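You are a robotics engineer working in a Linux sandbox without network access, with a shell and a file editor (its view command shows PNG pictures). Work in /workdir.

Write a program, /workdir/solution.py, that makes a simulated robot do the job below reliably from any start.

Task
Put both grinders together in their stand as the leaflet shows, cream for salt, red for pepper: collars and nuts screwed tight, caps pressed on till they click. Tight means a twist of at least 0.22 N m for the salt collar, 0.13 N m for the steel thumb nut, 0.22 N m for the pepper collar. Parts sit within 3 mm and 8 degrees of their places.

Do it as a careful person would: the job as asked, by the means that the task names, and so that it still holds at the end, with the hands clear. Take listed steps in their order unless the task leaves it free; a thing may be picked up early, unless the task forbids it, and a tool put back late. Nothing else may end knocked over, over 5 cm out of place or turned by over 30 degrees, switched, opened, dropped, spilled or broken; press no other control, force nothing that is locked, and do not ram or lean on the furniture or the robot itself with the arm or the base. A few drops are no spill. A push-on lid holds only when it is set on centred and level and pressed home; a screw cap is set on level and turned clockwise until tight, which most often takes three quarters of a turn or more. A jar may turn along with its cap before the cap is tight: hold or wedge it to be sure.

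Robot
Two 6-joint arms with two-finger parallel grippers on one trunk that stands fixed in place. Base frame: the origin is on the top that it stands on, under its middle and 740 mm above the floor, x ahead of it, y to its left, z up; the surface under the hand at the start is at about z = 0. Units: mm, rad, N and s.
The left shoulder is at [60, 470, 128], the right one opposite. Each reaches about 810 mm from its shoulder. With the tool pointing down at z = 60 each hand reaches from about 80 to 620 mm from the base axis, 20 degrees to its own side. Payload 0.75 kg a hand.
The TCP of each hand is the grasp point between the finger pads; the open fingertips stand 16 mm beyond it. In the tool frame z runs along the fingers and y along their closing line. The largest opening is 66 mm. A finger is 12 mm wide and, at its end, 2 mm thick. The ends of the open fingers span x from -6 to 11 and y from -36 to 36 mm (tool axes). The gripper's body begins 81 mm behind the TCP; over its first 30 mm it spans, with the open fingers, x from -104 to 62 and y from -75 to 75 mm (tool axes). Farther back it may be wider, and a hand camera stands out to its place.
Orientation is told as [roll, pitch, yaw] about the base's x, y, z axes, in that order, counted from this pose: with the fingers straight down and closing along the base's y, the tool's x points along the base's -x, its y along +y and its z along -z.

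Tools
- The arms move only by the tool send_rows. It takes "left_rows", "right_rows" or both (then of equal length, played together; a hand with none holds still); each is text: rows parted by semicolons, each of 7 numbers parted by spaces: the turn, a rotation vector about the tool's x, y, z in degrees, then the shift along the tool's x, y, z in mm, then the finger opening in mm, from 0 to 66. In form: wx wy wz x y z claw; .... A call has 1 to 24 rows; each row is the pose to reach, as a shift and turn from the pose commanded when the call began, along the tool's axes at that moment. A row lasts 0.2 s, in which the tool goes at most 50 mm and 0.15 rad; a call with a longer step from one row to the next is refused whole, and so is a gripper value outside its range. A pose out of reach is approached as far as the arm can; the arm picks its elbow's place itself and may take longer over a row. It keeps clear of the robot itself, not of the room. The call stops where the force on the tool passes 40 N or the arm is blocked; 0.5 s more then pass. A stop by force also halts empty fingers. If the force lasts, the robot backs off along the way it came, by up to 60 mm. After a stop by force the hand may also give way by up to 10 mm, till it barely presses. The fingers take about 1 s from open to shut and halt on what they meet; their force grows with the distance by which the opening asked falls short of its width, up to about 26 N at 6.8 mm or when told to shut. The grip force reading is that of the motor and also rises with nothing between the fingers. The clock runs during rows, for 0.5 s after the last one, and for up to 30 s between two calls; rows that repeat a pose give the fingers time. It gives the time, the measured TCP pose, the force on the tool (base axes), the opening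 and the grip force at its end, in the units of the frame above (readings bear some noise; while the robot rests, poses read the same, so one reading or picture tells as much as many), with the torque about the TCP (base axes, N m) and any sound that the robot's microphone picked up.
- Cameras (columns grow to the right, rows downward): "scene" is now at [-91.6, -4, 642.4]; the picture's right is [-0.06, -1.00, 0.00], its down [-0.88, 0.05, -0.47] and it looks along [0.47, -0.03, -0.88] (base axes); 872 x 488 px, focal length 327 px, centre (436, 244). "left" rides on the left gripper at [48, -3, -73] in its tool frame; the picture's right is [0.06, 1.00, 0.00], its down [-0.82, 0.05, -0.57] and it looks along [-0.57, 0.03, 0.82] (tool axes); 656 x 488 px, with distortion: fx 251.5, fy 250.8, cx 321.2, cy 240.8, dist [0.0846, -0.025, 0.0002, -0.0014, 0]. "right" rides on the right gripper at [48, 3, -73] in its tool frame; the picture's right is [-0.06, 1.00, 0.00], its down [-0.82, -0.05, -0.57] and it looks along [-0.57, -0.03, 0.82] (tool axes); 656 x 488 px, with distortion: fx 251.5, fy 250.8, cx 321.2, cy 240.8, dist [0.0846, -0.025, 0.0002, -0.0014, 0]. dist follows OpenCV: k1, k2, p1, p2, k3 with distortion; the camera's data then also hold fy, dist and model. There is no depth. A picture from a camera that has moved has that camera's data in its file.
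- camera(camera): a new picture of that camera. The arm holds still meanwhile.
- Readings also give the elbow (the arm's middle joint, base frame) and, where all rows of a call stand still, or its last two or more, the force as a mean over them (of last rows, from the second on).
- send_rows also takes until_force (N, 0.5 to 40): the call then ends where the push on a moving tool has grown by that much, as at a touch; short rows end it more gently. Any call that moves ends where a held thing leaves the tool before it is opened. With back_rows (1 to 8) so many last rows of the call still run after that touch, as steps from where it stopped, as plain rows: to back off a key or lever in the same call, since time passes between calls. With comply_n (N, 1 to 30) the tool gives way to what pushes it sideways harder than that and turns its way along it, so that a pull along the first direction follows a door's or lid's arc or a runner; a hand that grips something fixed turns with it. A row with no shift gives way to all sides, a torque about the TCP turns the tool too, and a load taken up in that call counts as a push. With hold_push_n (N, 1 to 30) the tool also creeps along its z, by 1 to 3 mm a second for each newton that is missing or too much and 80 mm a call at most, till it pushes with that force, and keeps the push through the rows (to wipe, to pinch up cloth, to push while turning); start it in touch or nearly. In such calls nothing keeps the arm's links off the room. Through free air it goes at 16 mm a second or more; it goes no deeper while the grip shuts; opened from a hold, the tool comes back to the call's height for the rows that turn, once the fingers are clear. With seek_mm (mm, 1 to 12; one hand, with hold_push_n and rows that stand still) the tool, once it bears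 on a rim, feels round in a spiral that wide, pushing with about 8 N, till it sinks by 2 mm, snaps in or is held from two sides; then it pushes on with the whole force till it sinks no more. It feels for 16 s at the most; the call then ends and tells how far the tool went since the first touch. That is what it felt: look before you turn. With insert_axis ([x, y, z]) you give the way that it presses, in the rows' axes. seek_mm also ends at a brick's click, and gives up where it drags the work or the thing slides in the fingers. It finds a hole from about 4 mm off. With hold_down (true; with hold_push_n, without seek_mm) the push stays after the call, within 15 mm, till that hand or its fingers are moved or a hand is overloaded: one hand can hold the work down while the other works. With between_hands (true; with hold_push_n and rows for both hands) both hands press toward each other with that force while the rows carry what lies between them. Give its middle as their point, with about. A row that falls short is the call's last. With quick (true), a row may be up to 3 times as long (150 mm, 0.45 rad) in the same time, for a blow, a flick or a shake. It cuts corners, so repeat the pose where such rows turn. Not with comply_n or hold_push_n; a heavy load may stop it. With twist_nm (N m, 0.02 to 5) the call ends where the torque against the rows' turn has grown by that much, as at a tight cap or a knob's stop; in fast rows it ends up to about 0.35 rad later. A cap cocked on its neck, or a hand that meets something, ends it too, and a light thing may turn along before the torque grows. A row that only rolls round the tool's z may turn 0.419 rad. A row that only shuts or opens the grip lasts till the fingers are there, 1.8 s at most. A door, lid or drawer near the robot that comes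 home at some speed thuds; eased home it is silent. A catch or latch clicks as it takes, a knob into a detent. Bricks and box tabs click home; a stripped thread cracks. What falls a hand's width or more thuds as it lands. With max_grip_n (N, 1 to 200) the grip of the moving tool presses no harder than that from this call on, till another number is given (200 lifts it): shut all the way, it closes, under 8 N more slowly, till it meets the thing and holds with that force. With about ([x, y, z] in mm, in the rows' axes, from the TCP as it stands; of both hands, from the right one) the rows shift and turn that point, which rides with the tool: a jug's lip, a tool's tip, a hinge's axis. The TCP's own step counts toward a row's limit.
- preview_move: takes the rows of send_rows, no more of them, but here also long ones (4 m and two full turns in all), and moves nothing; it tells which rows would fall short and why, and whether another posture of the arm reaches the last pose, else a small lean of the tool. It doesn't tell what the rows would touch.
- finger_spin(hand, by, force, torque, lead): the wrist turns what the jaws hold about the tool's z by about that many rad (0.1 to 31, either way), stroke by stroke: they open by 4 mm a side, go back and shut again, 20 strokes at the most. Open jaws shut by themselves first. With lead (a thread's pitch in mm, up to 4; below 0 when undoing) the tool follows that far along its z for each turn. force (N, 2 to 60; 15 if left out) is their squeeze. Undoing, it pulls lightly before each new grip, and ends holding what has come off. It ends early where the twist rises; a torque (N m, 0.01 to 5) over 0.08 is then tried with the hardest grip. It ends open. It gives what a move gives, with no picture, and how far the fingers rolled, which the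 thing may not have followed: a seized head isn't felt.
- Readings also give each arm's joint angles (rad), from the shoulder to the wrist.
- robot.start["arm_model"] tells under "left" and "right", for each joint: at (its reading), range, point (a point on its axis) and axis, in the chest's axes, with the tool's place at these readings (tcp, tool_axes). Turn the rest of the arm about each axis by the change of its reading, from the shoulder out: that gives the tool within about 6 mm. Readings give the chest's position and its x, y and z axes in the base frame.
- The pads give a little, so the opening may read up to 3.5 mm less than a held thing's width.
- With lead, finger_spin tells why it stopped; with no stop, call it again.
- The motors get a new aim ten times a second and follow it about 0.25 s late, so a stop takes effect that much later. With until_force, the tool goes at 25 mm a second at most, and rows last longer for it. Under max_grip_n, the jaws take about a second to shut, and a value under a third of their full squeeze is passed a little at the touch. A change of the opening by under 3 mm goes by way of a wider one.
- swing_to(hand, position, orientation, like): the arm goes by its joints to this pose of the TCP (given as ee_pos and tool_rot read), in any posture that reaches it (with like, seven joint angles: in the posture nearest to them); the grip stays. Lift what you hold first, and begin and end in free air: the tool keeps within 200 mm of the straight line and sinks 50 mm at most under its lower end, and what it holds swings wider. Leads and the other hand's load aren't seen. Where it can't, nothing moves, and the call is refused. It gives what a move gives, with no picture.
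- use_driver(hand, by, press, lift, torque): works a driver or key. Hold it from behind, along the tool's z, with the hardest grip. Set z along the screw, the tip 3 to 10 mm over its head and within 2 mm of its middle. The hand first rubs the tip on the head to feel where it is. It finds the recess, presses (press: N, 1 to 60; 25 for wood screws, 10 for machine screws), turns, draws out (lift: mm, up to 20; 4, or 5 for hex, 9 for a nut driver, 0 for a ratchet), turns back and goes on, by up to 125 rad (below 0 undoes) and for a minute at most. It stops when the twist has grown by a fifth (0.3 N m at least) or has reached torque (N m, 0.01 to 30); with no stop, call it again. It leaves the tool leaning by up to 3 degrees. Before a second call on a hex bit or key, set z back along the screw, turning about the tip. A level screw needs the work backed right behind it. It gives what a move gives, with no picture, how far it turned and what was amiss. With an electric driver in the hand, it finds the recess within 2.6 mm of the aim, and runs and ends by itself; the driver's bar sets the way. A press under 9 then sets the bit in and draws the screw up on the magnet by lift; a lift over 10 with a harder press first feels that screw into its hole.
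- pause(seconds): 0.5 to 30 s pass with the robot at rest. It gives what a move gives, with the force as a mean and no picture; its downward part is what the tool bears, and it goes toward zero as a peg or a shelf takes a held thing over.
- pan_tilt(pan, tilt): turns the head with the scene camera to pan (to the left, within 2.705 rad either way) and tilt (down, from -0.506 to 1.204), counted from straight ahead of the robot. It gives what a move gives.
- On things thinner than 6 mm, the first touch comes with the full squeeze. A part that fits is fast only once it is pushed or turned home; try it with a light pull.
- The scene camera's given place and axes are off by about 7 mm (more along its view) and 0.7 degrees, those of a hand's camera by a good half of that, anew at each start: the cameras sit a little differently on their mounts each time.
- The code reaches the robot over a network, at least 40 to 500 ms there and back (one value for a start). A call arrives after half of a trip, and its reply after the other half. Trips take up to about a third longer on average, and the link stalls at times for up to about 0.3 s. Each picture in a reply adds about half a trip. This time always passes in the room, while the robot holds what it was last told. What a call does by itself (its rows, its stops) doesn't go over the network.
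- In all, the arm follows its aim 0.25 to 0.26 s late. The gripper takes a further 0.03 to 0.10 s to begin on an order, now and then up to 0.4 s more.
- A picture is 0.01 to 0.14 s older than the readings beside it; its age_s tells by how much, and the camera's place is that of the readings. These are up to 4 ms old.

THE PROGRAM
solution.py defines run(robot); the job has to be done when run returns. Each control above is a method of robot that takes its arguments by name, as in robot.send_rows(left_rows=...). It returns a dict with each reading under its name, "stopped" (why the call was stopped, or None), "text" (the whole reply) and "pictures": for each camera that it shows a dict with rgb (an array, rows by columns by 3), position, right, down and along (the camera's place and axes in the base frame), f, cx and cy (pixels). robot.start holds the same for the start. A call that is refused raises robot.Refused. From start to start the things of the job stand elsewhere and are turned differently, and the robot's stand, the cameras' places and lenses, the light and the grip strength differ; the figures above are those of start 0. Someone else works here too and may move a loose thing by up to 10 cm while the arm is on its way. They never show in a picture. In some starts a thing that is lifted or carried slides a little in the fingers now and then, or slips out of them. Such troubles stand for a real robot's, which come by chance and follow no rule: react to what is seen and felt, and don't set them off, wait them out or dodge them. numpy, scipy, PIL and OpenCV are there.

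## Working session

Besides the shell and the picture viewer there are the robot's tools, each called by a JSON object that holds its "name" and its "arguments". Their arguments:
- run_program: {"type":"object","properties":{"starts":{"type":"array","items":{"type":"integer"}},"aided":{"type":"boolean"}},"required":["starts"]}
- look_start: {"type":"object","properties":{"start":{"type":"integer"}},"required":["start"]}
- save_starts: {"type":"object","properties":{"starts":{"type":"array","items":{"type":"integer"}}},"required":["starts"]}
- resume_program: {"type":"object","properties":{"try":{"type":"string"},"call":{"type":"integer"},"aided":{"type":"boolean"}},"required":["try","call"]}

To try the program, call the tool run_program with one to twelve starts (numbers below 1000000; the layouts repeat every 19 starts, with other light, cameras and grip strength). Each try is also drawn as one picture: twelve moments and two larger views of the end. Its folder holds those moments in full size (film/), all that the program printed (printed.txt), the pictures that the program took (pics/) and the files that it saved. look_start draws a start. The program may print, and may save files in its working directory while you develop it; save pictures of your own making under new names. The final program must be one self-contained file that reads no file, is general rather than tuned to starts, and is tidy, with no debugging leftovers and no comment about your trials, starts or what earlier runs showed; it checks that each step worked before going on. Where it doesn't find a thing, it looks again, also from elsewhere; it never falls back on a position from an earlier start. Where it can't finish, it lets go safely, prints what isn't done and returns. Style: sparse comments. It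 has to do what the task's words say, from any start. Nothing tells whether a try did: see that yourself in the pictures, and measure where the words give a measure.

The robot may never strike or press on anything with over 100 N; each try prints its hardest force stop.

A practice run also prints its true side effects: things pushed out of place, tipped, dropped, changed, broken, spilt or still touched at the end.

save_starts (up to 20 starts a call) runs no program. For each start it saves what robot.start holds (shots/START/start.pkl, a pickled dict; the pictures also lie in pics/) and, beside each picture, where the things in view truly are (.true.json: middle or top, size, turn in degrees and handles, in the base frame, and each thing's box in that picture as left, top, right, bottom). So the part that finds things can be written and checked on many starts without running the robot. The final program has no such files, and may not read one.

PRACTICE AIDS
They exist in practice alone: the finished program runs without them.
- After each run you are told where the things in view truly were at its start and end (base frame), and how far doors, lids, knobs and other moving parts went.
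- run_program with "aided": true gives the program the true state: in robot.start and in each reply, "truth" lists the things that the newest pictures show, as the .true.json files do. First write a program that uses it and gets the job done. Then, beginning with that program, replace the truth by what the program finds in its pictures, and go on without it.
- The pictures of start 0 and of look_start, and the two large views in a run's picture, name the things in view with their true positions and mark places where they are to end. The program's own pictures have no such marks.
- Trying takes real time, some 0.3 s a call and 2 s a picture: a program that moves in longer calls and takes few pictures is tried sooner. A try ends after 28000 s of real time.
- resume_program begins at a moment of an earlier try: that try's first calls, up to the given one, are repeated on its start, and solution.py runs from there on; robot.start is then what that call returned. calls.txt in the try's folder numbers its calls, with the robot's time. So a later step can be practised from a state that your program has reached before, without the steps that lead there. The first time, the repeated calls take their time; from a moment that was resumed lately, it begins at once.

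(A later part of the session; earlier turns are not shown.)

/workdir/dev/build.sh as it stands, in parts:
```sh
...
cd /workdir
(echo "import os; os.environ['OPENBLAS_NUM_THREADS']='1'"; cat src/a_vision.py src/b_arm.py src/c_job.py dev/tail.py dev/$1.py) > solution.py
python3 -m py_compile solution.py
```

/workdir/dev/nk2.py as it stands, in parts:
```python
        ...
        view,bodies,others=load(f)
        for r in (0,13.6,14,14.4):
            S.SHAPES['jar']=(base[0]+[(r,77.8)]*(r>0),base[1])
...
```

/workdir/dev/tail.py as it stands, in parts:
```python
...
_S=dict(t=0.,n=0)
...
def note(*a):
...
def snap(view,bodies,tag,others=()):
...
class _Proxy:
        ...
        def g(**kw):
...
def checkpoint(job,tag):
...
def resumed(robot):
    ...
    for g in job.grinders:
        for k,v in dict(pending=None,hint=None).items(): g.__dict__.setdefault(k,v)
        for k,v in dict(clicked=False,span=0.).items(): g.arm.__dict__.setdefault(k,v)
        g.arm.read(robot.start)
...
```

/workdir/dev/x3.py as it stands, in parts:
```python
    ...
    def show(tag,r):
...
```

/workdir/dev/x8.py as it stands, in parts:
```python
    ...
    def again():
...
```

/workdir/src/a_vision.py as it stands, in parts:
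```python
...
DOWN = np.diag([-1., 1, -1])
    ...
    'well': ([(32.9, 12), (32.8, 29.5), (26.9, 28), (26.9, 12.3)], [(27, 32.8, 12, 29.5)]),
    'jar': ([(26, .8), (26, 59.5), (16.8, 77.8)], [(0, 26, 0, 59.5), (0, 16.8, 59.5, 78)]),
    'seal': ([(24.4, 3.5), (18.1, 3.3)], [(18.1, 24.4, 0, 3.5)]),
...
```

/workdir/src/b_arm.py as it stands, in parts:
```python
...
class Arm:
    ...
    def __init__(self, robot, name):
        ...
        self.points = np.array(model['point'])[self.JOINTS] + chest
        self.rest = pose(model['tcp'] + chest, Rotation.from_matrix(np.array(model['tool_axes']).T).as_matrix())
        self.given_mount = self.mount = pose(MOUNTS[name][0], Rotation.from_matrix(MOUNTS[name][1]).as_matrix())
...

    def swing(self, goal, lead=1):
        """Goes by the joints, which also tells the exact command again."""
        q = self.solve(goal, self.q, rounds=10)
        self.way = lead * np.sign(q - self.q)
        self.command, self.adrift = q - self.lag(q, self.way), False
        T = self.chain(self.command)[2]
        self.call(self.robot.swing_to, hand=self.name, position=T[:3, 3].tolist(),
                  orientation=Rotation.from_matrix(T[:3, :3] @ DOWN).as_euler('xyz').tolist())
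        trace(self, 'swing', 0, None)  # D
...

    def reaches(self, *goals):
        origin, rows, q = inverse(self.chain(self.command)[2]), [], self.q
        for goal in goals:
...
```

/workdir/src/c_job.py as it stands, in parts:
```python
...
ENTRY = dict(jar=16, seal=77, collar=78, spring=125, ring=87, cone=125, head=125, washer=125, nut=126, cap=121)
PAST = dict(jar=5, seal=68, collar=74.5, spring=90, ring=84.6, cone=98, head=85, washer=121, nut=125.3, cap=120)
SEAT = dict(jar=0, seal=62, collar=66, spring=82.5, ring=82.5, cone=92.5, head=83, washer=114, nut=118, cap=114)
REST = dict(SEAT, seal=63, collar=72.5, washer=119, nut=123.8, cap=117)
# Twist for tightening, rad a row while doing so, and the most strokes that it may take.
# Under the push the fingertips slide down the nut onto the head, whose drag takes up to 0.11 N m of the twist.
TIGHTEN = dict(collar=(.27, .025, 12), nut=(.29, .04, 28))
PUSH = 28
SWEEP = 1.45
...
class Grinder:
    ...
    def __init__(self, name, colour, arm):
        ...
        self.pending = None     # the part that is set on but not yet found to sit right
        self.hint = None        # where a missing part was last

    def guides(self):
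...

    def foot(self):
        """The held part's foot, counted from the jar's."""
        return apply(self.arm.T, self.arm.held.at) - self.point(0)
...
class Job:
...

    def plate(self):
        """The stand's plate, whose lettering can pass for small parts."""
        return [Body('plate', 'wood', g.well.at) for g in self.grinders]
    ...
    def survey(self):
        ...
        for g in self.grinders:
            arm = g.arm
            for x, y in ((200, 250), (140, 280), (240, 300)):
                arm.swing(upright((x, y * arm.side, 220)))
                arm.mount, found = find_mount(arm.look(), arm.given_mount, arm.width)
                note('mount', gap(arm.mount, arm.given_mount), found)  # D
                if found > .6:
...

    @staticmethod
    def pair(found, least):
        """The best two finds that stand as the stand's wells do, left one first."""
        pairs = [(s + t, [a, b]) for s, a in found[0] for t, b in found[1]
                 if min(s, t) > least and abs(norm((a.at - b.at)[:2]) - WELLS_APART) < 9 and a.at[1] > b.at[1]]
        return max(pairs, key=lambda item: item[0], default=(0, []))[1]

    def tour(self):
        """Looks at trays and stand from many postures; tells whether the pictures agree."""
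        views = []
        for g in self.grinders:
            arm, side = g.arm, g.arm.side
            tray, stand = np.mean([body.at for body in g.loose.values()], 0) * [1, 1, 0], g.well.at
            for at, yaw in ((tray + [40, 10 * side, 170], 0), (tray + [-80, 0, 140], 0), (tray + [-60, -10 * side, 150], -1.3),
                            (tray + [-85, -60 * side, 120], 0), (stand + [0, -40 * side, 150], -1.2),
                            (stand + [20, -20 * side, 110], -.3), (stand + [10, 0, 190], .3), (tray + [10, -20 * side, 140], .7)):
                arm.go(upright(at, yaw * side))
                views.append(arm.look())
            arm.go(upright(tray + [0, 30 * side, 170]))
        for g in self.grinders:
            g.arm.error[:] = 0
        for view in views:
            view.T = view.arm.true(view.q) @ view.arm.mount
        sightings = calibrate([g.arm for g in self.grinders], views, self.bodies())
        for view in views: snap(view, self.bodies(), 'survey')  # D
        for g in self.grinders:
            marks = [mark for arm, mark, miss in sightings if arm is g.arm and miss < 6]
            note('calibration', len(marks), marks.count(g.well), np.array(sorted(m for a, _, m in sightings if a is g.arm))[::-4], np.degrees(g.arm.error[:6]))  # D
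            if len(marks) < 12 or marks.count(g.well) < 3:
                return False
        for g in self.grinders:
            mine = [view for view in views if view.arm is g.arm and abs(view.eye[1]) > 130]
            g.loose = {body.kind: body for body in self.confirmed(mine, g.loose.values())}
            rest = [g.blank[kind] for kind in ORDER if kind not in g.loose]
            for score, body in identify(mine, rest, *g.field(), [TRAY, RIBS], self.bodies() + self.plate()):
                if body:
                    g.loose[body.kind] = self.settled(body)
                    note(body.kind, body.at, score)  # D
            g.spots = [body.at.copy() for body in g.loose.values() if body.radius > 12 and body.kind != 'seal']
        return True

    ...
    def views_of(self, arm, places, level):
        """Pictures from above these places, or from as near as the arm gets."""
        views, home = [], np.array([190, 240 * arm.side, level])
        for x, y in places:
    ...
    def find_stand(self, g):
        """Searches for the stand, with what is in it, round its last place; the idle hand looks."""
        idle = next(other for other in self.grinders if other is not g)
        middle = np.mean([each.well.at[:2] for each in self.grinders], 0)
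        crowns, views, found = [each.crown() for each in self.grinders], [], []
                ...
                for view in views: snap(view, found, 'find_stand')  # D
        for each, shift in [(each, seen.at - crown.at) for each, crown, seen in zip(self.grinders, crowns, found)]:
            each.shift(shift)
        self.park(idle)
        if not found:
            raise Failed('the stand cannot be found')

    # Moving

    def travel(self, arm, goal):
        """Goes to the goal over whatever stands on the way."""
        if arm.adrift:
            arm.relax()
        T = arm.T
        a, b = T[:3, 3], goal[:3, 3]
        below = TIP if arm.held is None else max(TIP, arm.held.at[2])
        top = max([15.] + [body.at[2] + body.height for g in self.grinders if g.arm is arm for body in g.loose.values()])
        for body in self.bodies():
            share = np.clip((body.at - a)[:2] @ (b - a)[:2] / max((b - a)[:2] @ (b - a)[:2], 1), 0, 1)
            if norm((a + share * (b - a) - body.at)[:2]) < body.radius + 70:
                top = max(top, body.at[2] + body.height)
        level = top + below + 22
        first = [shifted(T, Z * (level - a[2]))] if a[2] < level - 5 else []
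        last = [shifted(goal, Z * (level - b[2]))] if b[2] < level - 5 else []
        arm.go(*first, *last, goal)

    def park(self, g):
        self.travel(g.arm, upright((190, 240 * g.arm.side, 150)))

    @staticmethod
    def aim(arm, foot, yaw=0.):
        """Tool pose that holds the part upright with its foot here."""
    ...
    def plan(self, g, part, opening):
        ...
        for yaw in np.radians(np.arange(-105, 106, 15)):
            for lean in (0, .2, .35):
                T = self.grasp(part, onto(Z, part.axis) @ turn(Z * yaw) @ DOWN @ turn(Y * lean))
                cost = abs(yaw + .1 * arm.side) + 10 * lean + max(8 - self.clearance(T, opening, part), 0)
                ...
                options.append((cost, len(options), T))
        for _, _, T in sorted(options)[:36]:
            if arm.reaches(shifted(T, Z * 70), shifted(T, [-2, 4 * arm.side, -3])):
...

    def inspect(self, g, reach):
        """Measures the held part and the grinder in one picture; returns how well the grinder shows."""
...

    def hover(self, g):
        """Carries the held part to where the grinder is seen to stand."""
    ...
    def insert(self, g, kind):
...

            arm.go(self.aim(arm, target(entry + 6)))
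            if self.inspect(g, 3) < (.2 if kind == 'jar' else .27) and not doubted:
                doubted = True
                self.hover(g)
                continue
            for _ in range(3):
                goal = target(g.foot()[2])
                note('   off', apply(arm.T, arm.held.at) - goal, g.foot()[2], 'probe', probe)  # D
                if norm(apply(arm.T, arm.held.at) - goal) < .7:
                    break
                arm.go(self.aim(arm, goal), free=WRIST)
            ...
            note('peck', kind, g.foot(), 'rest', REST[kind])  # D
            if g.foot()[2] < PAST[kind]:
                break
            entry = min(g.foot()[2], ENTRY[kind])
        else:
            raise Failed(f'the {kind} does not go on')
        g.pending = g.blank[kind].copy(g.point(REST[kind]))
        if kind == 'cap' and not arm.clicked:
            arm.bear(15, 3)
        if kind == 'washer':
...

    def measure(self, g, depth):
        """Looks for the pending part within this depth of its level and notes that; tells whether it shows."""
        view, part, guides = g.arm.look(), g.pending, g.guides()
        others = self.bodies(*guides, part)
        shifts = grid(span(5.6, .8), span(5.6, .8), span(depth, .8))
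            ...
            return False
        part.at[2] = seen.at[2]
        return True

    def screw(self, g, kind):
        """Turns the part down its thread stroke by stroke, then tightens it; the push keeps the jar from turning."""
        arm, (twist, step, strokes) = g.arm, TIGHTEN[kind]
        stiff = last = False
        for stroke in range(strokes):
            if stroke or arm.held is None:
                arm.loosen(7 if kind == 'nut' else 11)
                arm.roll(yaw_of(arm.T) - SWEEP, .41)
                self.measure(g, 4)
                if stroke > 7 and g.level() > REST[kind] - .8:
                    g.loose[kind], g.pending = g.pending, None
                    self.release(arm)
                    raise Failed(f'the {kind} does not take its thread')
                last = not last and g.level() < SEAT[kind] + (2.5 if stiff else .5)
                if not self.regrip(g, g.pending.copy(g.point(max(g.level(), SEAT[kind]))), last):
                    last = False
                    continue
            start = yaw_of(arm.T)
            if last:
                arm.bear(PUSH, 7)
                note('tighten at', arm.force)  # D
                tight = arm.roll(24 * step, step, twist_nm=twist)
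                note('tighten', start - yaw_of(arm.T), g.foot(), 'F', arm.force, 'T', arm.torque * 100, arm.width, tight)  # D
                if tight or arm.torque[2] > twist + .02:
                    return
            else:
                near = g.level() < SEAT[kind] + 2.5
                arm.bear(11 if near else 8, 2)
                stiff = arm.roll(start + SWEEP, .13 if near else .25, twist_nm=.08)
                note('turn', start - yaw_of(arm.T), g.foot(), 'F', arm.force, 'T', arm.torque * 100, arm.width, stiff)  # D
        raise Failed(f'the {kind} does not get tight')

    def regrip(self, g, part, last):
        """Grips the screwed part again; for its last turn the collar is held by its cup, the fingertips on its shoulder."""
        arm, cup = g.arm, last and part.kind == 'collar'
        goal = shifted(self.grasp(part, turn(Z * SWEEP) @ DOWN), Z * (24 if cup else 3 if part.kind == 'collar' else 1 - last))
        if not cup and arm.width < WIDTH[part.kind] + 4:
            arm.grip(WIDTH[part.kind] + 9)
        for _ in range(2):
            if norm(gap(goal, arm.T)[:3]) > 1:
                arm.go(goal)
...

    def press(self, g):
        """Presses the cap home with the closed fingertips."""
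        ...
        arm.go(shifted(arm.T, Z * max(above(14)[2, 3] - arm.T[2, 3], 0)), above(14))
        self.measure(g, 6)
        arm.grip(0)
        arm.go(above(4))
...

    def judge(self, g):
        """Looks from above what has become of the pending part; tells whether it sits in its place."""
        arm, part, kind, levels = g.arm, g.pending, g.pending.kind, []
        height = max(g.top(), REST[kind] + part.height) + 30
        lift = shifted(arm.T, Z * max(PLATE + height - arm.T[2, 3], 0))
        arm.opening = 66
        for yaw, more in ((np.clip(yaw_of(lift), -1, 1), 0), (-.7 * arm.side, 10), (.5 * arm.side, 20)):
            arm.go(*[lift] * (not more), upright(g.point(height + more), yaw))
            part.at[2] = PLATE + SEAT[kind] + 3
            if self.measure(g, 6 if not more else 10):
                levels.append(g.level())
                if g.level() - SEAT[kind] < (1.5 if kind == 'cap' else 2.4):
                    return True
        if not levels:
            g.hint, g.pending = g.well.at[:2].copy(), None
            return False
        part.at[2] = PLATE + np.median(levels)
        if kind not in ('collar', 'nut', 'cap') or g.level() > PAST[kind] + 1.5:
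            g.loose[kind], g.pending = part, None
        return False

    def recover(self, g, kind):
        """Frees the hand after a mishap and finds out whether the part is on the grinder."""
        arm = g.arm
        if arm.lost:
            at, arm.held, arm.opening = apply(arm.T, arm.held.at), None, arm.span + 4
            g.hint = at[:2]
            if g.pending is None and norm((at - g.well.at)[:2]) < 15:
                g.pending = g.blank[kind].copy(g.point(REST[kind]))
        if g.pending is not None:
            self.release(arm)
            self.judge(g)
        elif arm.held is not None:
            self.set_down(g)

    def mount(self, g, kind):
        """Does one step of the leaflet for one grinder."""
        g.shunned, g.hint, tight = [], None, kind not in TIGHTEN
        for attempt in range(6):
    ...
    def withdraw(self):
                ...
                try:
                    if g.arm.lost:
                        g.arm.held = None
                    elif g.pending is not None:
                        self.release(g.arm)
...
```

```bash
cd /workdir; sed -i 's/for r in (0,13.6,14,14.4):/for r in (14.4,14.7,15,15.3):/; s/(.over_jar.,0),(.grip_jar.,0),//' dev/nk2.py; python3 dev/nk2.py; sed -i "s/variants=.*/variants={str(r):base[0]+[(r,77.8)] for r in (14.4,14.7,15)}/" dev/nk.py; python3 dev/nk.py; grep -H -E "pick salt jar|pick pepper jar" runs/020_start*/notes.txt | awk '{print}' | cut -c1-140 | grep -E " 0\.[0-4][0-9] "
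```

```text
far_jar
   14.4 [0.43 0.43 0.44 0.45 0.46 0.52] 0.57 shift 0.11 0.28
   14.7 [0.46 0.50 0.54 0.55 0.56 0.57] 0.67 shift 0.04 0.13
   15 [0.42 0.47 0.48 0.49 0.50 0.55] 0.59 shift 0.17 0.24
   15.3 [0.37 0.38 0.41 0.43 0.44 0.46] 0.51 shift 0.07 0.39
measure_jar
   14.4 [0.36 0.40 0.43 0.43 0.44 0.46] 0.55 shift 0.12 0.33
   14.7 [0.34 0.39 0.42 0.42 0.46 0.49] 0.57 shift 0.08 0.19
   15 [0.35 0.40 0.42 0.43 0.45 0.48] 0.54 shift 0.1 0.28
   15.3 [0.35 0.38 0.42 0.43 0.43 0.46] 0.49 shift 0.1 0.27
far_seal
   14.4 [0.46 0.48 0.48 0.49 0.50 0.52] 0.57 shift 0.11 0.34
   14.7 [0.52 0.52 0.53 0.55 0.56 0.56] 0.62 shift 0.09 0.21
   15 [0.47 0.48 0.50 0.51 0.51 0.52] 0.57 shift 0.12 0.26
   15.3 [0.39 0.43 0.44 0.44 0.44 0.45] 0.52 shift 0.1 0.25
near_seal
   14.4 [0.32 0.32 0.33 0.33 0.33 0.34] 0.52 shift 0.11 0.28
   14.7 [0.32 0.33 0.33 0.34 0.34 0.34] 0.54 shift 0.11 0.34
   15 [0.30 0.32 0.33 0.34 0.35 0.35] 0.51 shift 0.17 0.39
   15.3 [0.28 0.33 0.33 0.34 0.35 0.35] 0.45 shift 0.16 0.56
far_collar
   14.4 [0.42 0.43 0.43 0.44 0.44 0.44] 0.53 shift 0.13 0.37
   14.7 [0.40 0.42 0.43 0.43 0.44 0.46] 0.55 shift 0.12 0.51
   15 [0.40 0.41 0.42 0.43 0.43 0.46] 0.52 shift 0.15 0.34
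   15.3 [0.37 0.38 0.39 0.42 0.42 0.45] 0.48 shift 0.13 0.32
near_collar
   14.4 [0.40 0.45 0.47 0.48 0.48 0.53] 0.58 shift 0.07 0.3
   14.7 [0.40 0.45 0.47 0.48 0.48 0.53] 0.58 shift 0.07 0.3
   15 [0.40 0.45 0.47 0.48 0.48 0.53] 0.58 shift 0.07 0.3
   15.3 [0.40 0.45 0.47 0.48 0.48 0.53] 0.58 shift 0.07 0.3
13 l 14.4 0.60 [-0.50 -0.50] +0.10 | 14.7 0.62 [-0.50  0.00] +0.13 | 15 0.63 [0.00 0.00] +0.12
13 r 14.4 0.64 [0.00 0.00] +0.13 | 14.7 0.63 [0.00 0.00] +0.11 | 15 0.61 [0.00 0.00] +0.08
14 l 14.4 0.52 [0.00 0.50] +0.10 | 14.7 0.50 [0.00 0.00] +0.07 | 15 0.50 [0.00 0.50] +0.08
14 r 14.4 0.64 [0.50 0.00] +0.16 | 14.7 0.64 [ 0.50 -0.50] +0.13 | 15 0.63 [ 0.50 -0.50] +0.11
16 l 14.4 0.61 [-0.50  0.00] +0.15 | 14.7 0.62 [-0.50  0.00] +0.13 | 15 0.61 [0.00 0.00] +0.12
16 r 14.4 0.57 [0.50 0.00] +0.12 | 14.7 0.56 [0.50 0.00] +0.08 | 15 0.55 [0.50 0.00] +0.08
18 l 14.4 0.47 [0.00 0.00] +0.06 | 14.7 0.47 [0.00 0.00] +0.08 | 15 0.47 [0.00 0.00] +0.04
18 r 14.4 0.53 [0.00 0.00] +0.12 | 14.7 0.53 [0.00 0.00] +0.13 | 15 0.51 [0.00 0.00] +0.10
19 l 14.4 0.49 [-0.50  0.50] +0.08 | 14.7 0.52 [-0.50  0.50] +0.11 | 15 0.50 [-0.50  0.50] +0.09
19 r 14.4 0.45 [0.00 0.00] +0.05 | 14.7 0.45 [0.00 0.00] +0.04 | 15 0.45 [0.50 0.00] +0.04
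20 l 14.4 0.54 [0.00 0.00] +0.08 | 14.7 0.55 [0.00 0.00] +0.08 | 15 0.56 [0.00 0.50] +0.07
20 r 14.4 0.61 [0.00 0.00] +0.20 | 14.7 0.60 [0.00 0.00] +0.18 | 15 0.60 [0.00 0.00] +0.17
21 l 14.4 0.50 [-0.50  0.00] +0.08 | 14.7 0.49 [-0.50  0.00] +0.08 | 15 0.48 [0.00 0.00] +0.08
21 r 14.4 0.45 [ 0.50 -0.50] +0.08 | 14.7 0.45 [ 0.00 -0.50] +0.06 | 15 0.44 [ 0.00 -0.50] +0.04
22 l 14.4 0.51 [0.00 0.00] +0.10 | 14.7 0.51 [0.00 0.00] +0.10 | 15 0.50 [0.00 0.00] +0.07
22 r 14.4 0.53 [ 0.00 -0.50] +0.11 | 14.7 0.53 [ 0.00 -0.50] +0.11 | 15 0.51 [ 0.00 -0.50] +0.07
23 l 14.4 0.53 [0.00 0.00] +0.12 | 14.7 0.53 [0.00 0.00] +0.09 | 15 0.50 [0.00 0.00] +0.06
23 r 14.4 0.52 [ 0.00 -0.50] +0.14 | 14.7 0.53 [ 0.00 -0.50] +0.13 | 15 0.51 [ 0.00 -0.50] +0.11
24 l 14.4 0.51 [0.00 0.00] +0.09 | 14.7 0.49 [0.00 0.00] +0.06 | 15 0.48 [0.50 0.00] +0.04
24 r 14.4 0.53 [0.50 0.00] +0.07 | 14.7 0.54 [0.50 0.00] +0.06 | 15 0.52 [0.50 0.00] +0.04
25 l 14.4 0.64 [0.50 0.00] +0.18 | 14.7 0.64 [0.50 0.00] +0.17 | 15 0.63 [0.50 0.00] +0.12
25 r 14.4 0.58 [0.00 0.00] +0.15 | 14.7 0.58 [0.00 0.00] +0.14 | 15 0.56 [0.50 0.50] +0.11
runs/020_start15/notes.txt:88 pick salt jar [243.5 319.8   4.0] [ 2.5  3.0 -0.1] 0.41 yaw -0.00 lean 0.00
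runs/020_start15/notes.txt:201 pick salt jar [379.3  32.2   0.0] [13.9 -9.6  0.0] 0.18 yaw -0.00 lean 0.00
runs/020_start18/notes.txt:142 pick pepper jar [ 248.1 -345.6    4.0] [-1.8 -9.8 -0.1] 0.20 yaw -0.00 lean 0.00
runs/020_start21/notes.txt:97 pick salt jar [254.4 319.1   4.0] [-1.9 -1.5 -0.5] 0.48 yaw -0.00 lean 0.00
runs/020_start23/notes.txt:142 pick pepper jar [ 234.1 -348.8    4.0] [ -1.4 -10.0  -0.0] 0.14 yaw -0.00 lean 0.00
```

```bash
cd /workdir; rm -rf src_v3; cp -r src src_v3; python3 - <<'E'
import re
def sub(f,a,b):
    s=open(f).read(); assert s.count(a)==1,(f,a,s.count(a)); open(f,'w').write(s.replace(a,b))
A,B,C='src/a_vision.py','src/b_arm.py','src/c_job.py'
sub(A,"[(26, .8), (26, 59.5), (16.8, 77.8)]","[(26, .8), (26, 59.5), (16.8, 77.8), (14.7, 77.8)]")

sub(B,'''    def swing(self, goal, lead=1):
        """Goes by the joints, which also tells the exact command again."""
        q = self.solve(goal, self.q, rounds=10)
''','''    def swing(self, goal, lead=1, near=None):
        """Goes by the joints, to a posture near the present or the given one; this also tells the exact command again."""
        q = self.solve(goal, self.q if near is None else near, rounds=10)
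''')
sub(B,'''position=T[:3, 3].tolist(),
''','''position=T[:3, 3].tolist(), like=np.insert(self.command, 2, 0).tolist(),
''')
sub(B,'''    def reaches(self, *goals):
''','''    def tucked(self, goal):
        """Whether the elbow stays near the robot at this pose; the room beside it is not in view."""
        elbow = self.chain(self.solve(goal, self.q, rounds=8))[1][2]
        return self.side * (elbow - self.shoulder)[1] < 140

    def bearing(self, point):
        """Direction from the shoulder to the point, as a yaw."""
        x, y, _ = point - self.shoulder
        return float(np.arctan2(y, x))

    def reaches(self, *goals):
        if not all(map(self.tucked, goals)):
            return False
''')
sub(B,'''        self.rest = pose(''','''        self.shoulder = self.points[1]
        self.rest = pose(''')

sub(C,'''PAST = dict(jar=5, seal=68,''','''PAST = dict(jar=5, seal=66.5,''')
sub(C,'''# Twist for tightening, rad a row while doing so, and the most strokes that it may take.
# Under the push the fingertips slide down the nut onto the head, whose drag takes up to 0.11 N m of the twist.
TIGHTEN = dict(collar=(.27, .025, 12), nut=(.29, .04, 28))
''','''# Twist for tightening, in N m, and the most strokes that screwing down may take.
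TIGHTEN = dict(collar=(.27, 12), nut=(.19, 28))
''')
sub(C,'''        self.hint = None        # where a missing part was last
''','''        self.levels = []        # the pending part's heights as measured so far
        self.hint = None        # where a missing part was last
        self.posture = None     # the joint angles to return to while the hand lies level
''')
sub(C,'''    def foot(self):
''','''    def threaded(self):
        """Whether the pending part has been seen to go down its thread."""
        kind = self.pending.kind
        return kind in TIGHTEN and sum(level < REST[kind] - 1.2 for level in self.levels) > 1

    def foot(self):
''')
sub(C,'''    def plate(self):
''','''    def other(self, g):
        return next(each for each in self.grinders if each is not g)

    def plate(self):
''')
sub(C,'''        idle = next(other for other in self.grinders if other is not g)
''','''        idle = self.other(g)
''')
s=open(C).read()
i,j=s.index('    def travel(self'),s.index('    def park(self')
s=s[:i]+'''    def travel(self, arm, goal):
        """Goes to the goal over whatever stands on the way."""
        if arm.adrift:
            arm.relax()
        a, b = arm.T[:3, 3], goal[:3, 3]
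        room = 22 + (TIP if arm.held is None else max(TIP, arm.held.at[2]))
        low = level = room + max([15.] + [body.at[2] + body.height for g in self.grinders if g.arm is arm for body in g.loose.values()])
        for body in self.bodies():
            share = np.clip((body.at - a)[:2] @ (b - a)[:2] / max((b - a)[:2] @ (b - a)[:2], 1), 0, 1)
            if norm((a + share * (b - a) - body.at)[:2]) < body.radius + 70:
                level = max(level, room + body.at[2] + body.height)

        def climb(T):
            """The way up to the level; close to the shoulder it leads by the tray's middle."""
            if T[2, 3] > level - 5:
                return []
            top = shifted(T, Z * (level - T[2, 3]))
            return [top] if arm.tucked(top) else [shifted(T, Z * max(low - T[2, 3], 0)), pose(arm.home(level), T[:3, :3])]

        arm.go(*climb(arm.T), *climb(goal)[::-1], goal)

'''+s[j:]
open(C,'w').write(s)
sub(B,'''    def tucked(self''','''    def home(self, level):
        return np.array([190, 240 * self.side, level])

    def tucked(self''')
sub(C,"upright((190, 240 * g.arm.side, 150))","upright(g.arm.home(150))")
sub(C,"np.array([190, 240 * arm.side, level])","arm.home(level)")
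sub(C,'''            for lean in (0, .2, .35):
''','''            for lean in (0, .2, .35, .5) if np.cos(yaw - arm.bearing(part.at)) > .85 else (0,):
''')
sub(C,"sorted(options)[:36]","sorted(options)")
s=open(C).read()
i,j=s.index('    def inspect(self'),s.index('    def hover(self')
s=s[:i]+'''    @staticmethod
    def in_hand(arm, view):
        """Notes how the held part has slid or tipped; of a small part only a clear slide can be told."""
        T = arm.T
        part, small = arm.held.carried(T), arm.held.radius < 12
        slides = grid([0], [0], np.r_[0, -6:-2:.5, 2.5:6.5:.5]) if small else grid(span(4, 1), [0], span(10, 1))
        cost = .02 * abs(slides[:, 0]) + (.02 if small else .008) * abs(slides[:, 2])
        slides, options = slides @ T[:3, :3].T, []
        for tilt in span(.48, .08) if part.kind == 'seal' else [0]:
            tipped = part.copy(axis=turn(T[:3, 1] * tilt) @ part.axis)
            scores = match([view], [tipped], slides) - cost - .2 * abs(tilt)
            options.append((scores.max(), tipped.copy(part.at + slides[scores.argmax()])))
        part = max(options, key=lambda option: option[0])[1]
        (part,), score, _ = fit([view], [part], (.6, .6, .01 if small else .5), 1e-4 if small else .02)
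        arm.held = part.carried(inverse(T))
        _S['held'] = score  # D

    @staticmethod
    def locate(view, bodies, reach, depth, others):
        """How far the bodies stand from where they are thought to be, and how well they show."""
        step = 1.5 if depth else .7
        shifts = grid(span(reach, step), span(reach, step), span(depth, step))
        start = shifts[np.argmax(match([view], bodies, shifts, others) - .03 * (shifts ** 2).sum(1) / reach ** 2)]
        seen, found, _ = fit([view], bodies, (reach / 2, reach / 2, .3 + depth / 2), others=others, start=start, reaches=(2, 2, 1.5, 1.5))
        return seen[0].at - bodies[0].at, found

    def inspect(self, g, reach):
        """Measures the held part and the grinder in one picture; returns how well the grinder shows."""
        arm, guides, view = g.arm, g.guides(), g.arm.look()
        if arm.held.kind != 'spring':
            self.in_hand(arm, view)
        shift, found = self.locate(view, guides, reach, 0, [arm.held.carried(arm.T)] + self.bodies(*guides))
        tag = 'far' if reach > 5 else 'near'  # D
        note('inspect', tag, arm.width, 'in hand', arm.held.at, arm.held.axis, _S.get('held', 0), 'target', shift, found)  # D
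        snap(view, [arm.held.carried(arm.T), *[b.copy(b.at + shift) for b in guides]], tag + '_' + arm.held.kind, self.bodies(*guides))  # D
        if found > .35:
            g.shift(shift)
        return found

'''+s[j:]
open(C,'w').write(s)
sub(C,'''            arm.go(self.aim(arm, target(entry + 6)))
            if self.inspect(g, 3) < (.2 if kind == 'jar' else .27) and not doubted:
                doubted = True
                self.hover(g)
                continue
''','''            arm.go(self.aim(arm, target(entry + 6)))
            tilt = arm.held.axis[0]
            if self.inspect(g, 3) < (.2 if kind == 'jar' else .27) and not doubted:
                doubted = True
                self.hover(g)
                continue
            if kind == 'seal' and abs(tilt - arm.held.axis[0]) > .035:
                # The side that caught has been tipped up.
                probe = .8 * np.sign(tilt - arm.held.axis[0])
''')
sub(C,'''            if g.foot()[2] < PAST[kind]:
                break
''','''            if g.foot()[2] + min(arm.held.at[2] - TIP, 0) * (kind == 'seal') < PAST[kind]:
                break
''')
sub(C,'''        g.pending = g.blank[kind].copy(g.point(REST[kind]))
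        if kind == 'cap' and''','''        g.pending, g.levels = g.blank[kind].copy(g.point(REST[kind])), []
        if kind == 'cap' and''')
sub(C,'''    def measure(self, g, depth):
        """Looks for the pending part within this depth of its level and notes that; tells whether it shows."""
        view, part, guides = g.arm.look(), g.pending, g.guides()
''','''    def measure(self, g, view, depth):
        """Looks for the pending part within this depth of its level and notes that; tells whether it shows."""
        part, guides = g.pending, g.guides()
''')
sub(C,'''        part.at[2] = seen.at[2]
        return True
''','''        part.at[2] = seen.at[2]
        g.levels.append(g.level())
        return True
''')
s=open(C).read()
i,j=s.index('    def screw(self'),s.index('    def press(self')
s=s[:i]+'''    def screw(self, g, kind):
        """Turns the part down its thread stroke by stroke, then tightens it; the push keeps the jar from turning."""
        arm, (twist, strokes) = g.arm, TIGHTEN[kind]
        stiff, last, low = False, False, 0
        for stroke in range(strokes):
            if stroke or arm.held is None:
                arm.loosen(7 if kind == 'nut' else 11)
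                arm.roll(yaw_of(arm.T) - SWEEP, .41)
                self.measure(g, arm.look(), 4)
                if stroke > 7 and not g.threaded():
                    g.loose[kind], g.pending = g.pending, None
                    self.release(arm)
                    raise Failed(f'the {kind} does not take its thread')
                low += g.level() < SEAT[kind] + .5
                last = not last and (stiff and g.level() < SEAT[kind] + 2.5 or low > 2 * (kind == 'nut'))
                if last and kind == 'nut':
                    return self.tighten(g)
                if not self.regrip(g, arm, SWEEP, cup=last):
                    last = False
                    continue
            start = yaw_of(arm.T)
            if last:
                arm.bear(PUSH, 7)
                note('tighten at', arm.force)  # D
                tight = arm.roll(.6, .025, twist_nm=twist)
                note('tighten', start - yaw_of(arm.T), g.foot(), 'F', arm.force, 'T', arm.torque * 100, arm.width, tight)  # D
                if tight or arm.torque[2] > twist + .02:
                    return
            else:
                near = g.level() < SEAT[kind] + 2.5
                arm.bear(11 if near and kind == 'collar' else 8, 2)
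                stiff = arm.roll(start + SWEEP, .13 if near else .25, twist_nm=.08)
                note('turn', start - yaw_of(arm.T), g.foot(), 'F', arm.force, 'T', arm.torque * 100, arm.width, stiff)  # D
        raise Failed(f'the {kind} does not get tight')

    def regrip(self, g, arm, yaw, cup=False):
        """Grips the screwed part again; held by its cup, the collar has the fingertips on its shoulder."""
        part = g.pending.copy(g.point(max(g.level(), SEAT[g.pending.kind])))
        goal = shifted(self.grasp(part, turn(Z * yaw) @ DOWN), Z * (24 if cup else 3 if part.kind == 'collar' else 1))
        if not cup and arm.width < WIDTH[part.kind] + 4:
            arm.grip(WIDTH[part.kind] + 9)
        for _ in range(3):
            if norm(gap(goal, arm.T)[:3]) > 1:
                arm.go(goal)
        if cup:
            arm.grip(45.5)
            arm.go(shifted(goal, -Z * 11))
            note('cup', apply(arm.T, Z * TIP) - part.at, arm.force)  # D
        arm.grip(0)
        arm.take(part)
        note('regrip', arm.width, arm.held.at)  # D
        return abs(arm.width - (40 if cup else WIDTH[part.kind])) < 2.5

    def steady(self, g):
        """Grips the collar from the side, so that the grinder cannot turn."""
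        arm, bodies = g.arm, [body.copy() for body in g.stack if body.radius > 25]
        R = turn(Z * arm.bearing(g.well.at)) @ DOWN @ turn(-Y * 1.48)
        collar = g.point(SEAT['collar'] + 9)

        def before(distance, rise=0):
            return pose(collar + Z * rise - R @ [3, 0, 8 + distance], R)

        arm.opening = 66
        self.park(g)
        g.posture = arm.q.copy()
        arm.swing(before(100, 80), near=np.r_[arm.q[:3], 0, -1, 0])
        for distance, reach in ((90, 15), (35, 6)):
            arm.go(before(distance, distance / 4))
            view = arm.look()
            shift, found = self.locate(view, bodies, reach, .6 * reach, [])
            bodies = [body.copy(body.at + shift) for body in bodies]
            collar += shift
            note('steady', shift, found, arm.q)  # D
            snap(view, bodies, 'side')  # D
            if found < .25:
                raise Failed('the grinder does not show from the side')
        for _ in range(2):
            arm.go(before(0))
        arm.grip(0)
        note('steadied', arm.width, arm.force, gap(arm.T, before(0))[:3])  # D
        if not 47 < arm.width < 54:
            raise Failed('the collar was not gripped well')

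    def tighten(self, g):
        """Tightens the nut with the idle hand while the grinder's own hand steadies it."""
        self.release(g.arm)
        self.steady(g)
        checkpoint(self, g.name + 'steady')  # D
        arm, yaw = self.other(g).arm, g.arm.bearing(g.well.at) + np.pi * g.arm.side + .45
        arm.opening = WIDTH['nut'] + 14
        self.travel(arm, upright(g.point(g.top() + TIP + 18), yaw))
        for stroke in range(20):
            seen = self.measure(g, arm.look(), 4)
            if not seen and not stroke:
                raise Failed('the nut does not show')
            tight = self.regrip(g, arm, yaw) and arm.roll(.9, .04, twist_nm=TIGHTEN['nut'][0])
            note('tighten', yaw - yaw_of(arm.T), 'F', arm.force, 'T', arm.torque * 100, arm.width, tight)  # D
            arm.loosen(7)
            if tight:
                return self.unhand(g)
            arm.go(upright(arm.T[:3, 3], yaw))
        raise Failed('the nut does not get tight')

    def unhand(self, g):
        """Takes both hands off a steadied grinder."""
        arm, idle = g.arm, self.other(g)
        self.release(idle.arm)
        idle.arm.opening = 66
        self.park(idle)
        arm.loosen(20)
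        back = shifted(arm.T, -45 * arm.T[:3, 2])
        arm.go(back, shifted(back, -45 * arm.T[:3, 2] + Z * 70))
        arm.swing(upright(arm.home(170)), near=g.posture)
        g.posture = None

'''+s[j:]
open(C,'w').write(s)
sub(C,"        self.measure(g, 6)\n","        self.measure(g, arm.look(), 6)\n")
s=open(C).read()
i,j=s.index('    def judge(self'),s.index('    def recover(self')
s=s[:i]+'''    def judge(self, g):
        """Looks from above what has become of the pending part; tells whether it sits in its place."""
        arm, part, kind, levels = g.arm, g.pending, g.pending.kind, []
        height = max(g.top(), REST[kind] + part.height) + 30
        lift = shifted(arm.T, Z * max(PLATE + height - arm.T[2, 3], 0))
        arm.opening = 66
        for yaw, more in ((np.clip(yaw_of(lift), -1, 1), 0), (-.7 * arm.side, 10), (.5 * arm.side, 20)):
            arm.go(*[lift] * (not more), upright(g.point(height + more), yaw))
            part.at[2], view = PLATE + SEAT[kind] + 3, arm.look()
            if self.measure(g, view, 6 if not more else 10):
                levels.append(g.level())
                if g.level() - SEAT[kind] < (1.5 if kind == 'cap' else 2.4):
                    return True
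        if levels:
            part.at[2] = PLATE + np.median(levels)
            if not g.threaded() and (kind not in ('collar', 'nut', 'cap') or g.level() > PAST[kind] + 1.5):
                g.loose[kind], g.pending = part, None
        elif kind == 'seal' and (cocked := self.cocked(g, view)):
            g.loose[kind], g.pending = cocked, None
        elif self.find_stand(g) > 4:
            return self.judge(g)
        elif not g.threaded():
            g.hint, g.pending = g.well.at[:2].copy(), None
        return False

    @staticmethod
    def cocked(g, view):
        """The seal as it hangs askew on the jar's neck, if it does."""
        options, shifts = [], grid(span(4, 1), span(4, 1), span(6, 1))
        for tilt in grid(span(.45, .15), span(.45, .15), [0]):
            seal = g.pending.copy(g.point(72), turn(tilt) @ Z)
            scores = match([view], [seal], shifts)
            options.append((scores.max(), seal.copy(seal.at + shifts[scores.argmax()])))
        (seal,), score, _ = fit([view], [max(options, key=lambda option: option[0])[1]], (2, 2, 2), .1)
        note('cocked', seal.at - g.point(0), seal.axis, score)  # D
        return seal if score > .5 else None

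'''+s[j:]
open(C,'w').write(s)
sub(C,'''        for each, shift in [(each, seen.at - crown.at) for each, crown, seen in zip(self.grinders, crowns, found)]:
            each.shift(shift)
        self.park(idle)
        if not found:
            raise Failed('the stand cannot be found')
''','''        shifts = [seen.at - crown.at for crown, seen in zip(crowns, found)]
        for each, shift in zip(self.grinders, shifts):
            each.shift(shift)
        self.park(idle)
        if not found:
            raise Failed('the stand cannot be found')
        return max(norm(shift[:2]) for shift in shifts)
''')
sub(C,'round its last place; the idle hand looks."""','round its last place; returns how far it has moved."""')
sub(C,'''        arm = g.arm
        if arm.lost:
            at, arm.held''','''        arm = g.arm
        if g.posture is not None:
            self.unhand(g)
        if arm.lost:
            at, arm.held''')
sub(C,'''                g.pending = g.blank[kind].copy(g.point(REST[kind]))
        if g.pending is not None:
            self.release(arm)''','''                g.pending, g.levels = g.blank[kind].copy(g.point(REST[kind])), []
        if g.pending is not None:
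            self.release(arm)''')
sub(C,'''                    if g.arm.lost:
                        g.arm.held = None
''','''                    if g.posture is not None:
                        self.unhand(g)
                    elif g.arm.lost:
                        g.arm.held = None
''')
sub('dev/tail.py',"dict(pending=None,hint=None)","dict(pending=None,hint=None,posture=None,levels=[])")
sub('dev/tail.py',"dict(clicked=False,span=0.)","dict(clicked=False,span=0.,shoulder=g.arm.points[1])")
E
dev/build.sh x6; cat dev/res.sh; grep -c "True" runs/020_start*/notes.txt | head -3; grep -h -A2 -E "turn .* True" runs/020_start*/notes.txt | grep measure | awk '{print $4,$7,$8}' | tr '\n' ';'
```

```text
#!/bin/bash
# res.sh run tag : selects checkpoint, prints call number
f=$(ls /workdir/runs/$1*/ck_*_$2.pkl | tail -1); echo $f > /workdir/dev/resume.txt
t=$(basename $f | cut -d_ -f2); echo $f; awk -v t=$t '$2>t-0.06 && $2<t+0.06' $(dirname $f)/calls.txt
runs/020_start13/notes.txt:5
runs/020_start14/notes.txt:6
runs/020_start15/notes.txt:0
collar -0.0 66.1];collar -0.2 66.5];collar 67.2] ax[;collar 66.9] ax[;nut 0.2 119.1];collar 67.1] ax[0.2;nut 0.1 117.9];collar -0.2 67.3];collar 66.6] ax[;nut 0.0 118.6];collar -0.2 66.8];collar 66.9] ax[-0.1;nut -0.0 118.5];nut -0.3 117.7];collar 67.4] ax[0.2;collar 66.1] ax[;nut -0.1 118.3];collar 67.0] ax[-0.0;collar 67.0] ax[-0.0;collar 66.4] ax[-0.5;nut 0.3 117.8];collar 67.2] ax[;collar 0.0 66.4];nut 0.1 118.9];collar 67.2] ax[;collar -0.1 66.4];nut -0.0 118.2];collar 66.9] ax[;collar 66.5] ax[-0.1;nut -0.2 118.2];
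```

```bash
cd /workdir; ls; ls dev src; wc -l src/*.py solution.py; cat dev/build.sh; cat dev/x6.py; cat dev/res.sh
```

```text
__pycache__
dev
pics
runs
shots
solution.py
src
src_v1
src_v2
src_v3
start0
dev:
ba.py
ba2.py
build.sh
ck.py
e1.py
e2.py
e3.py
el.py
fing.py
fing2.py
fric.py
geo.py
kin.py
kin2.py
lib0.py
ms.py
neg.py
nk.py
nk2.py
pk.py
poses0.pkl
poses1.pkl
poses2.pkl
res.sh
resume.txt
rib.py
s1.py
sheet.py
sn.py
sp.py
sp2.py
sp3.py
st.py
stiff.py
tail.py
tl.py
tr.py
tv.py
v0.py
w1.py
x1.py
x2.py
x3.py
x4.py
x5.py
x6.py
x7.py
x8.py

src:
a_vision.py
b_arm.py
c_job.py
   384 src/a_vision.py
   305 src/b_arm.py
   766 src/c_job.py
  1518 solution.py
  2973 total
#!/bin/bash
cd /workdir
(echo "import os; os.environ['OPENBLAS_NUM_THREADS']='1'"; cat src/a_vision.py src/b_arm.py src/c_job.py dev/tail.py dev/$1.py) > solution.py
python3 -m py_compile solution.py
def run(robot):
    robot,job=resumed(robot)
    try:
        if job is None:
            job=Job(robot); job.survey(); job.grinders[1].arm.grip(66); checkpoint(job,'survey')
        for i,kind in enumerate(ORDER):
            for g in job.grinders:
                if len(g.stack)==i: job.mount(g,kind); checkpoint(job,g.name+kind)
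    except Failed as e: print('Stopped:',e); job.withdraw()
    for g in job.grinders: print(g.name,ORDER[len(g.stack):])
#!/bin/bash
# res.sh run tag : selects checkpoint, prints call number
f=$(ls /workdir/runs/$1*/ck_*_$2.pkl | tail -1); echo $f > /workdir/dev/resume.txt
t=$(basename $f | cut -d_ -f2); echo $f; awk -v t=$t '$2>t-0.06 && $2<t+0.06' $(dirname $f)/calls.txt
```

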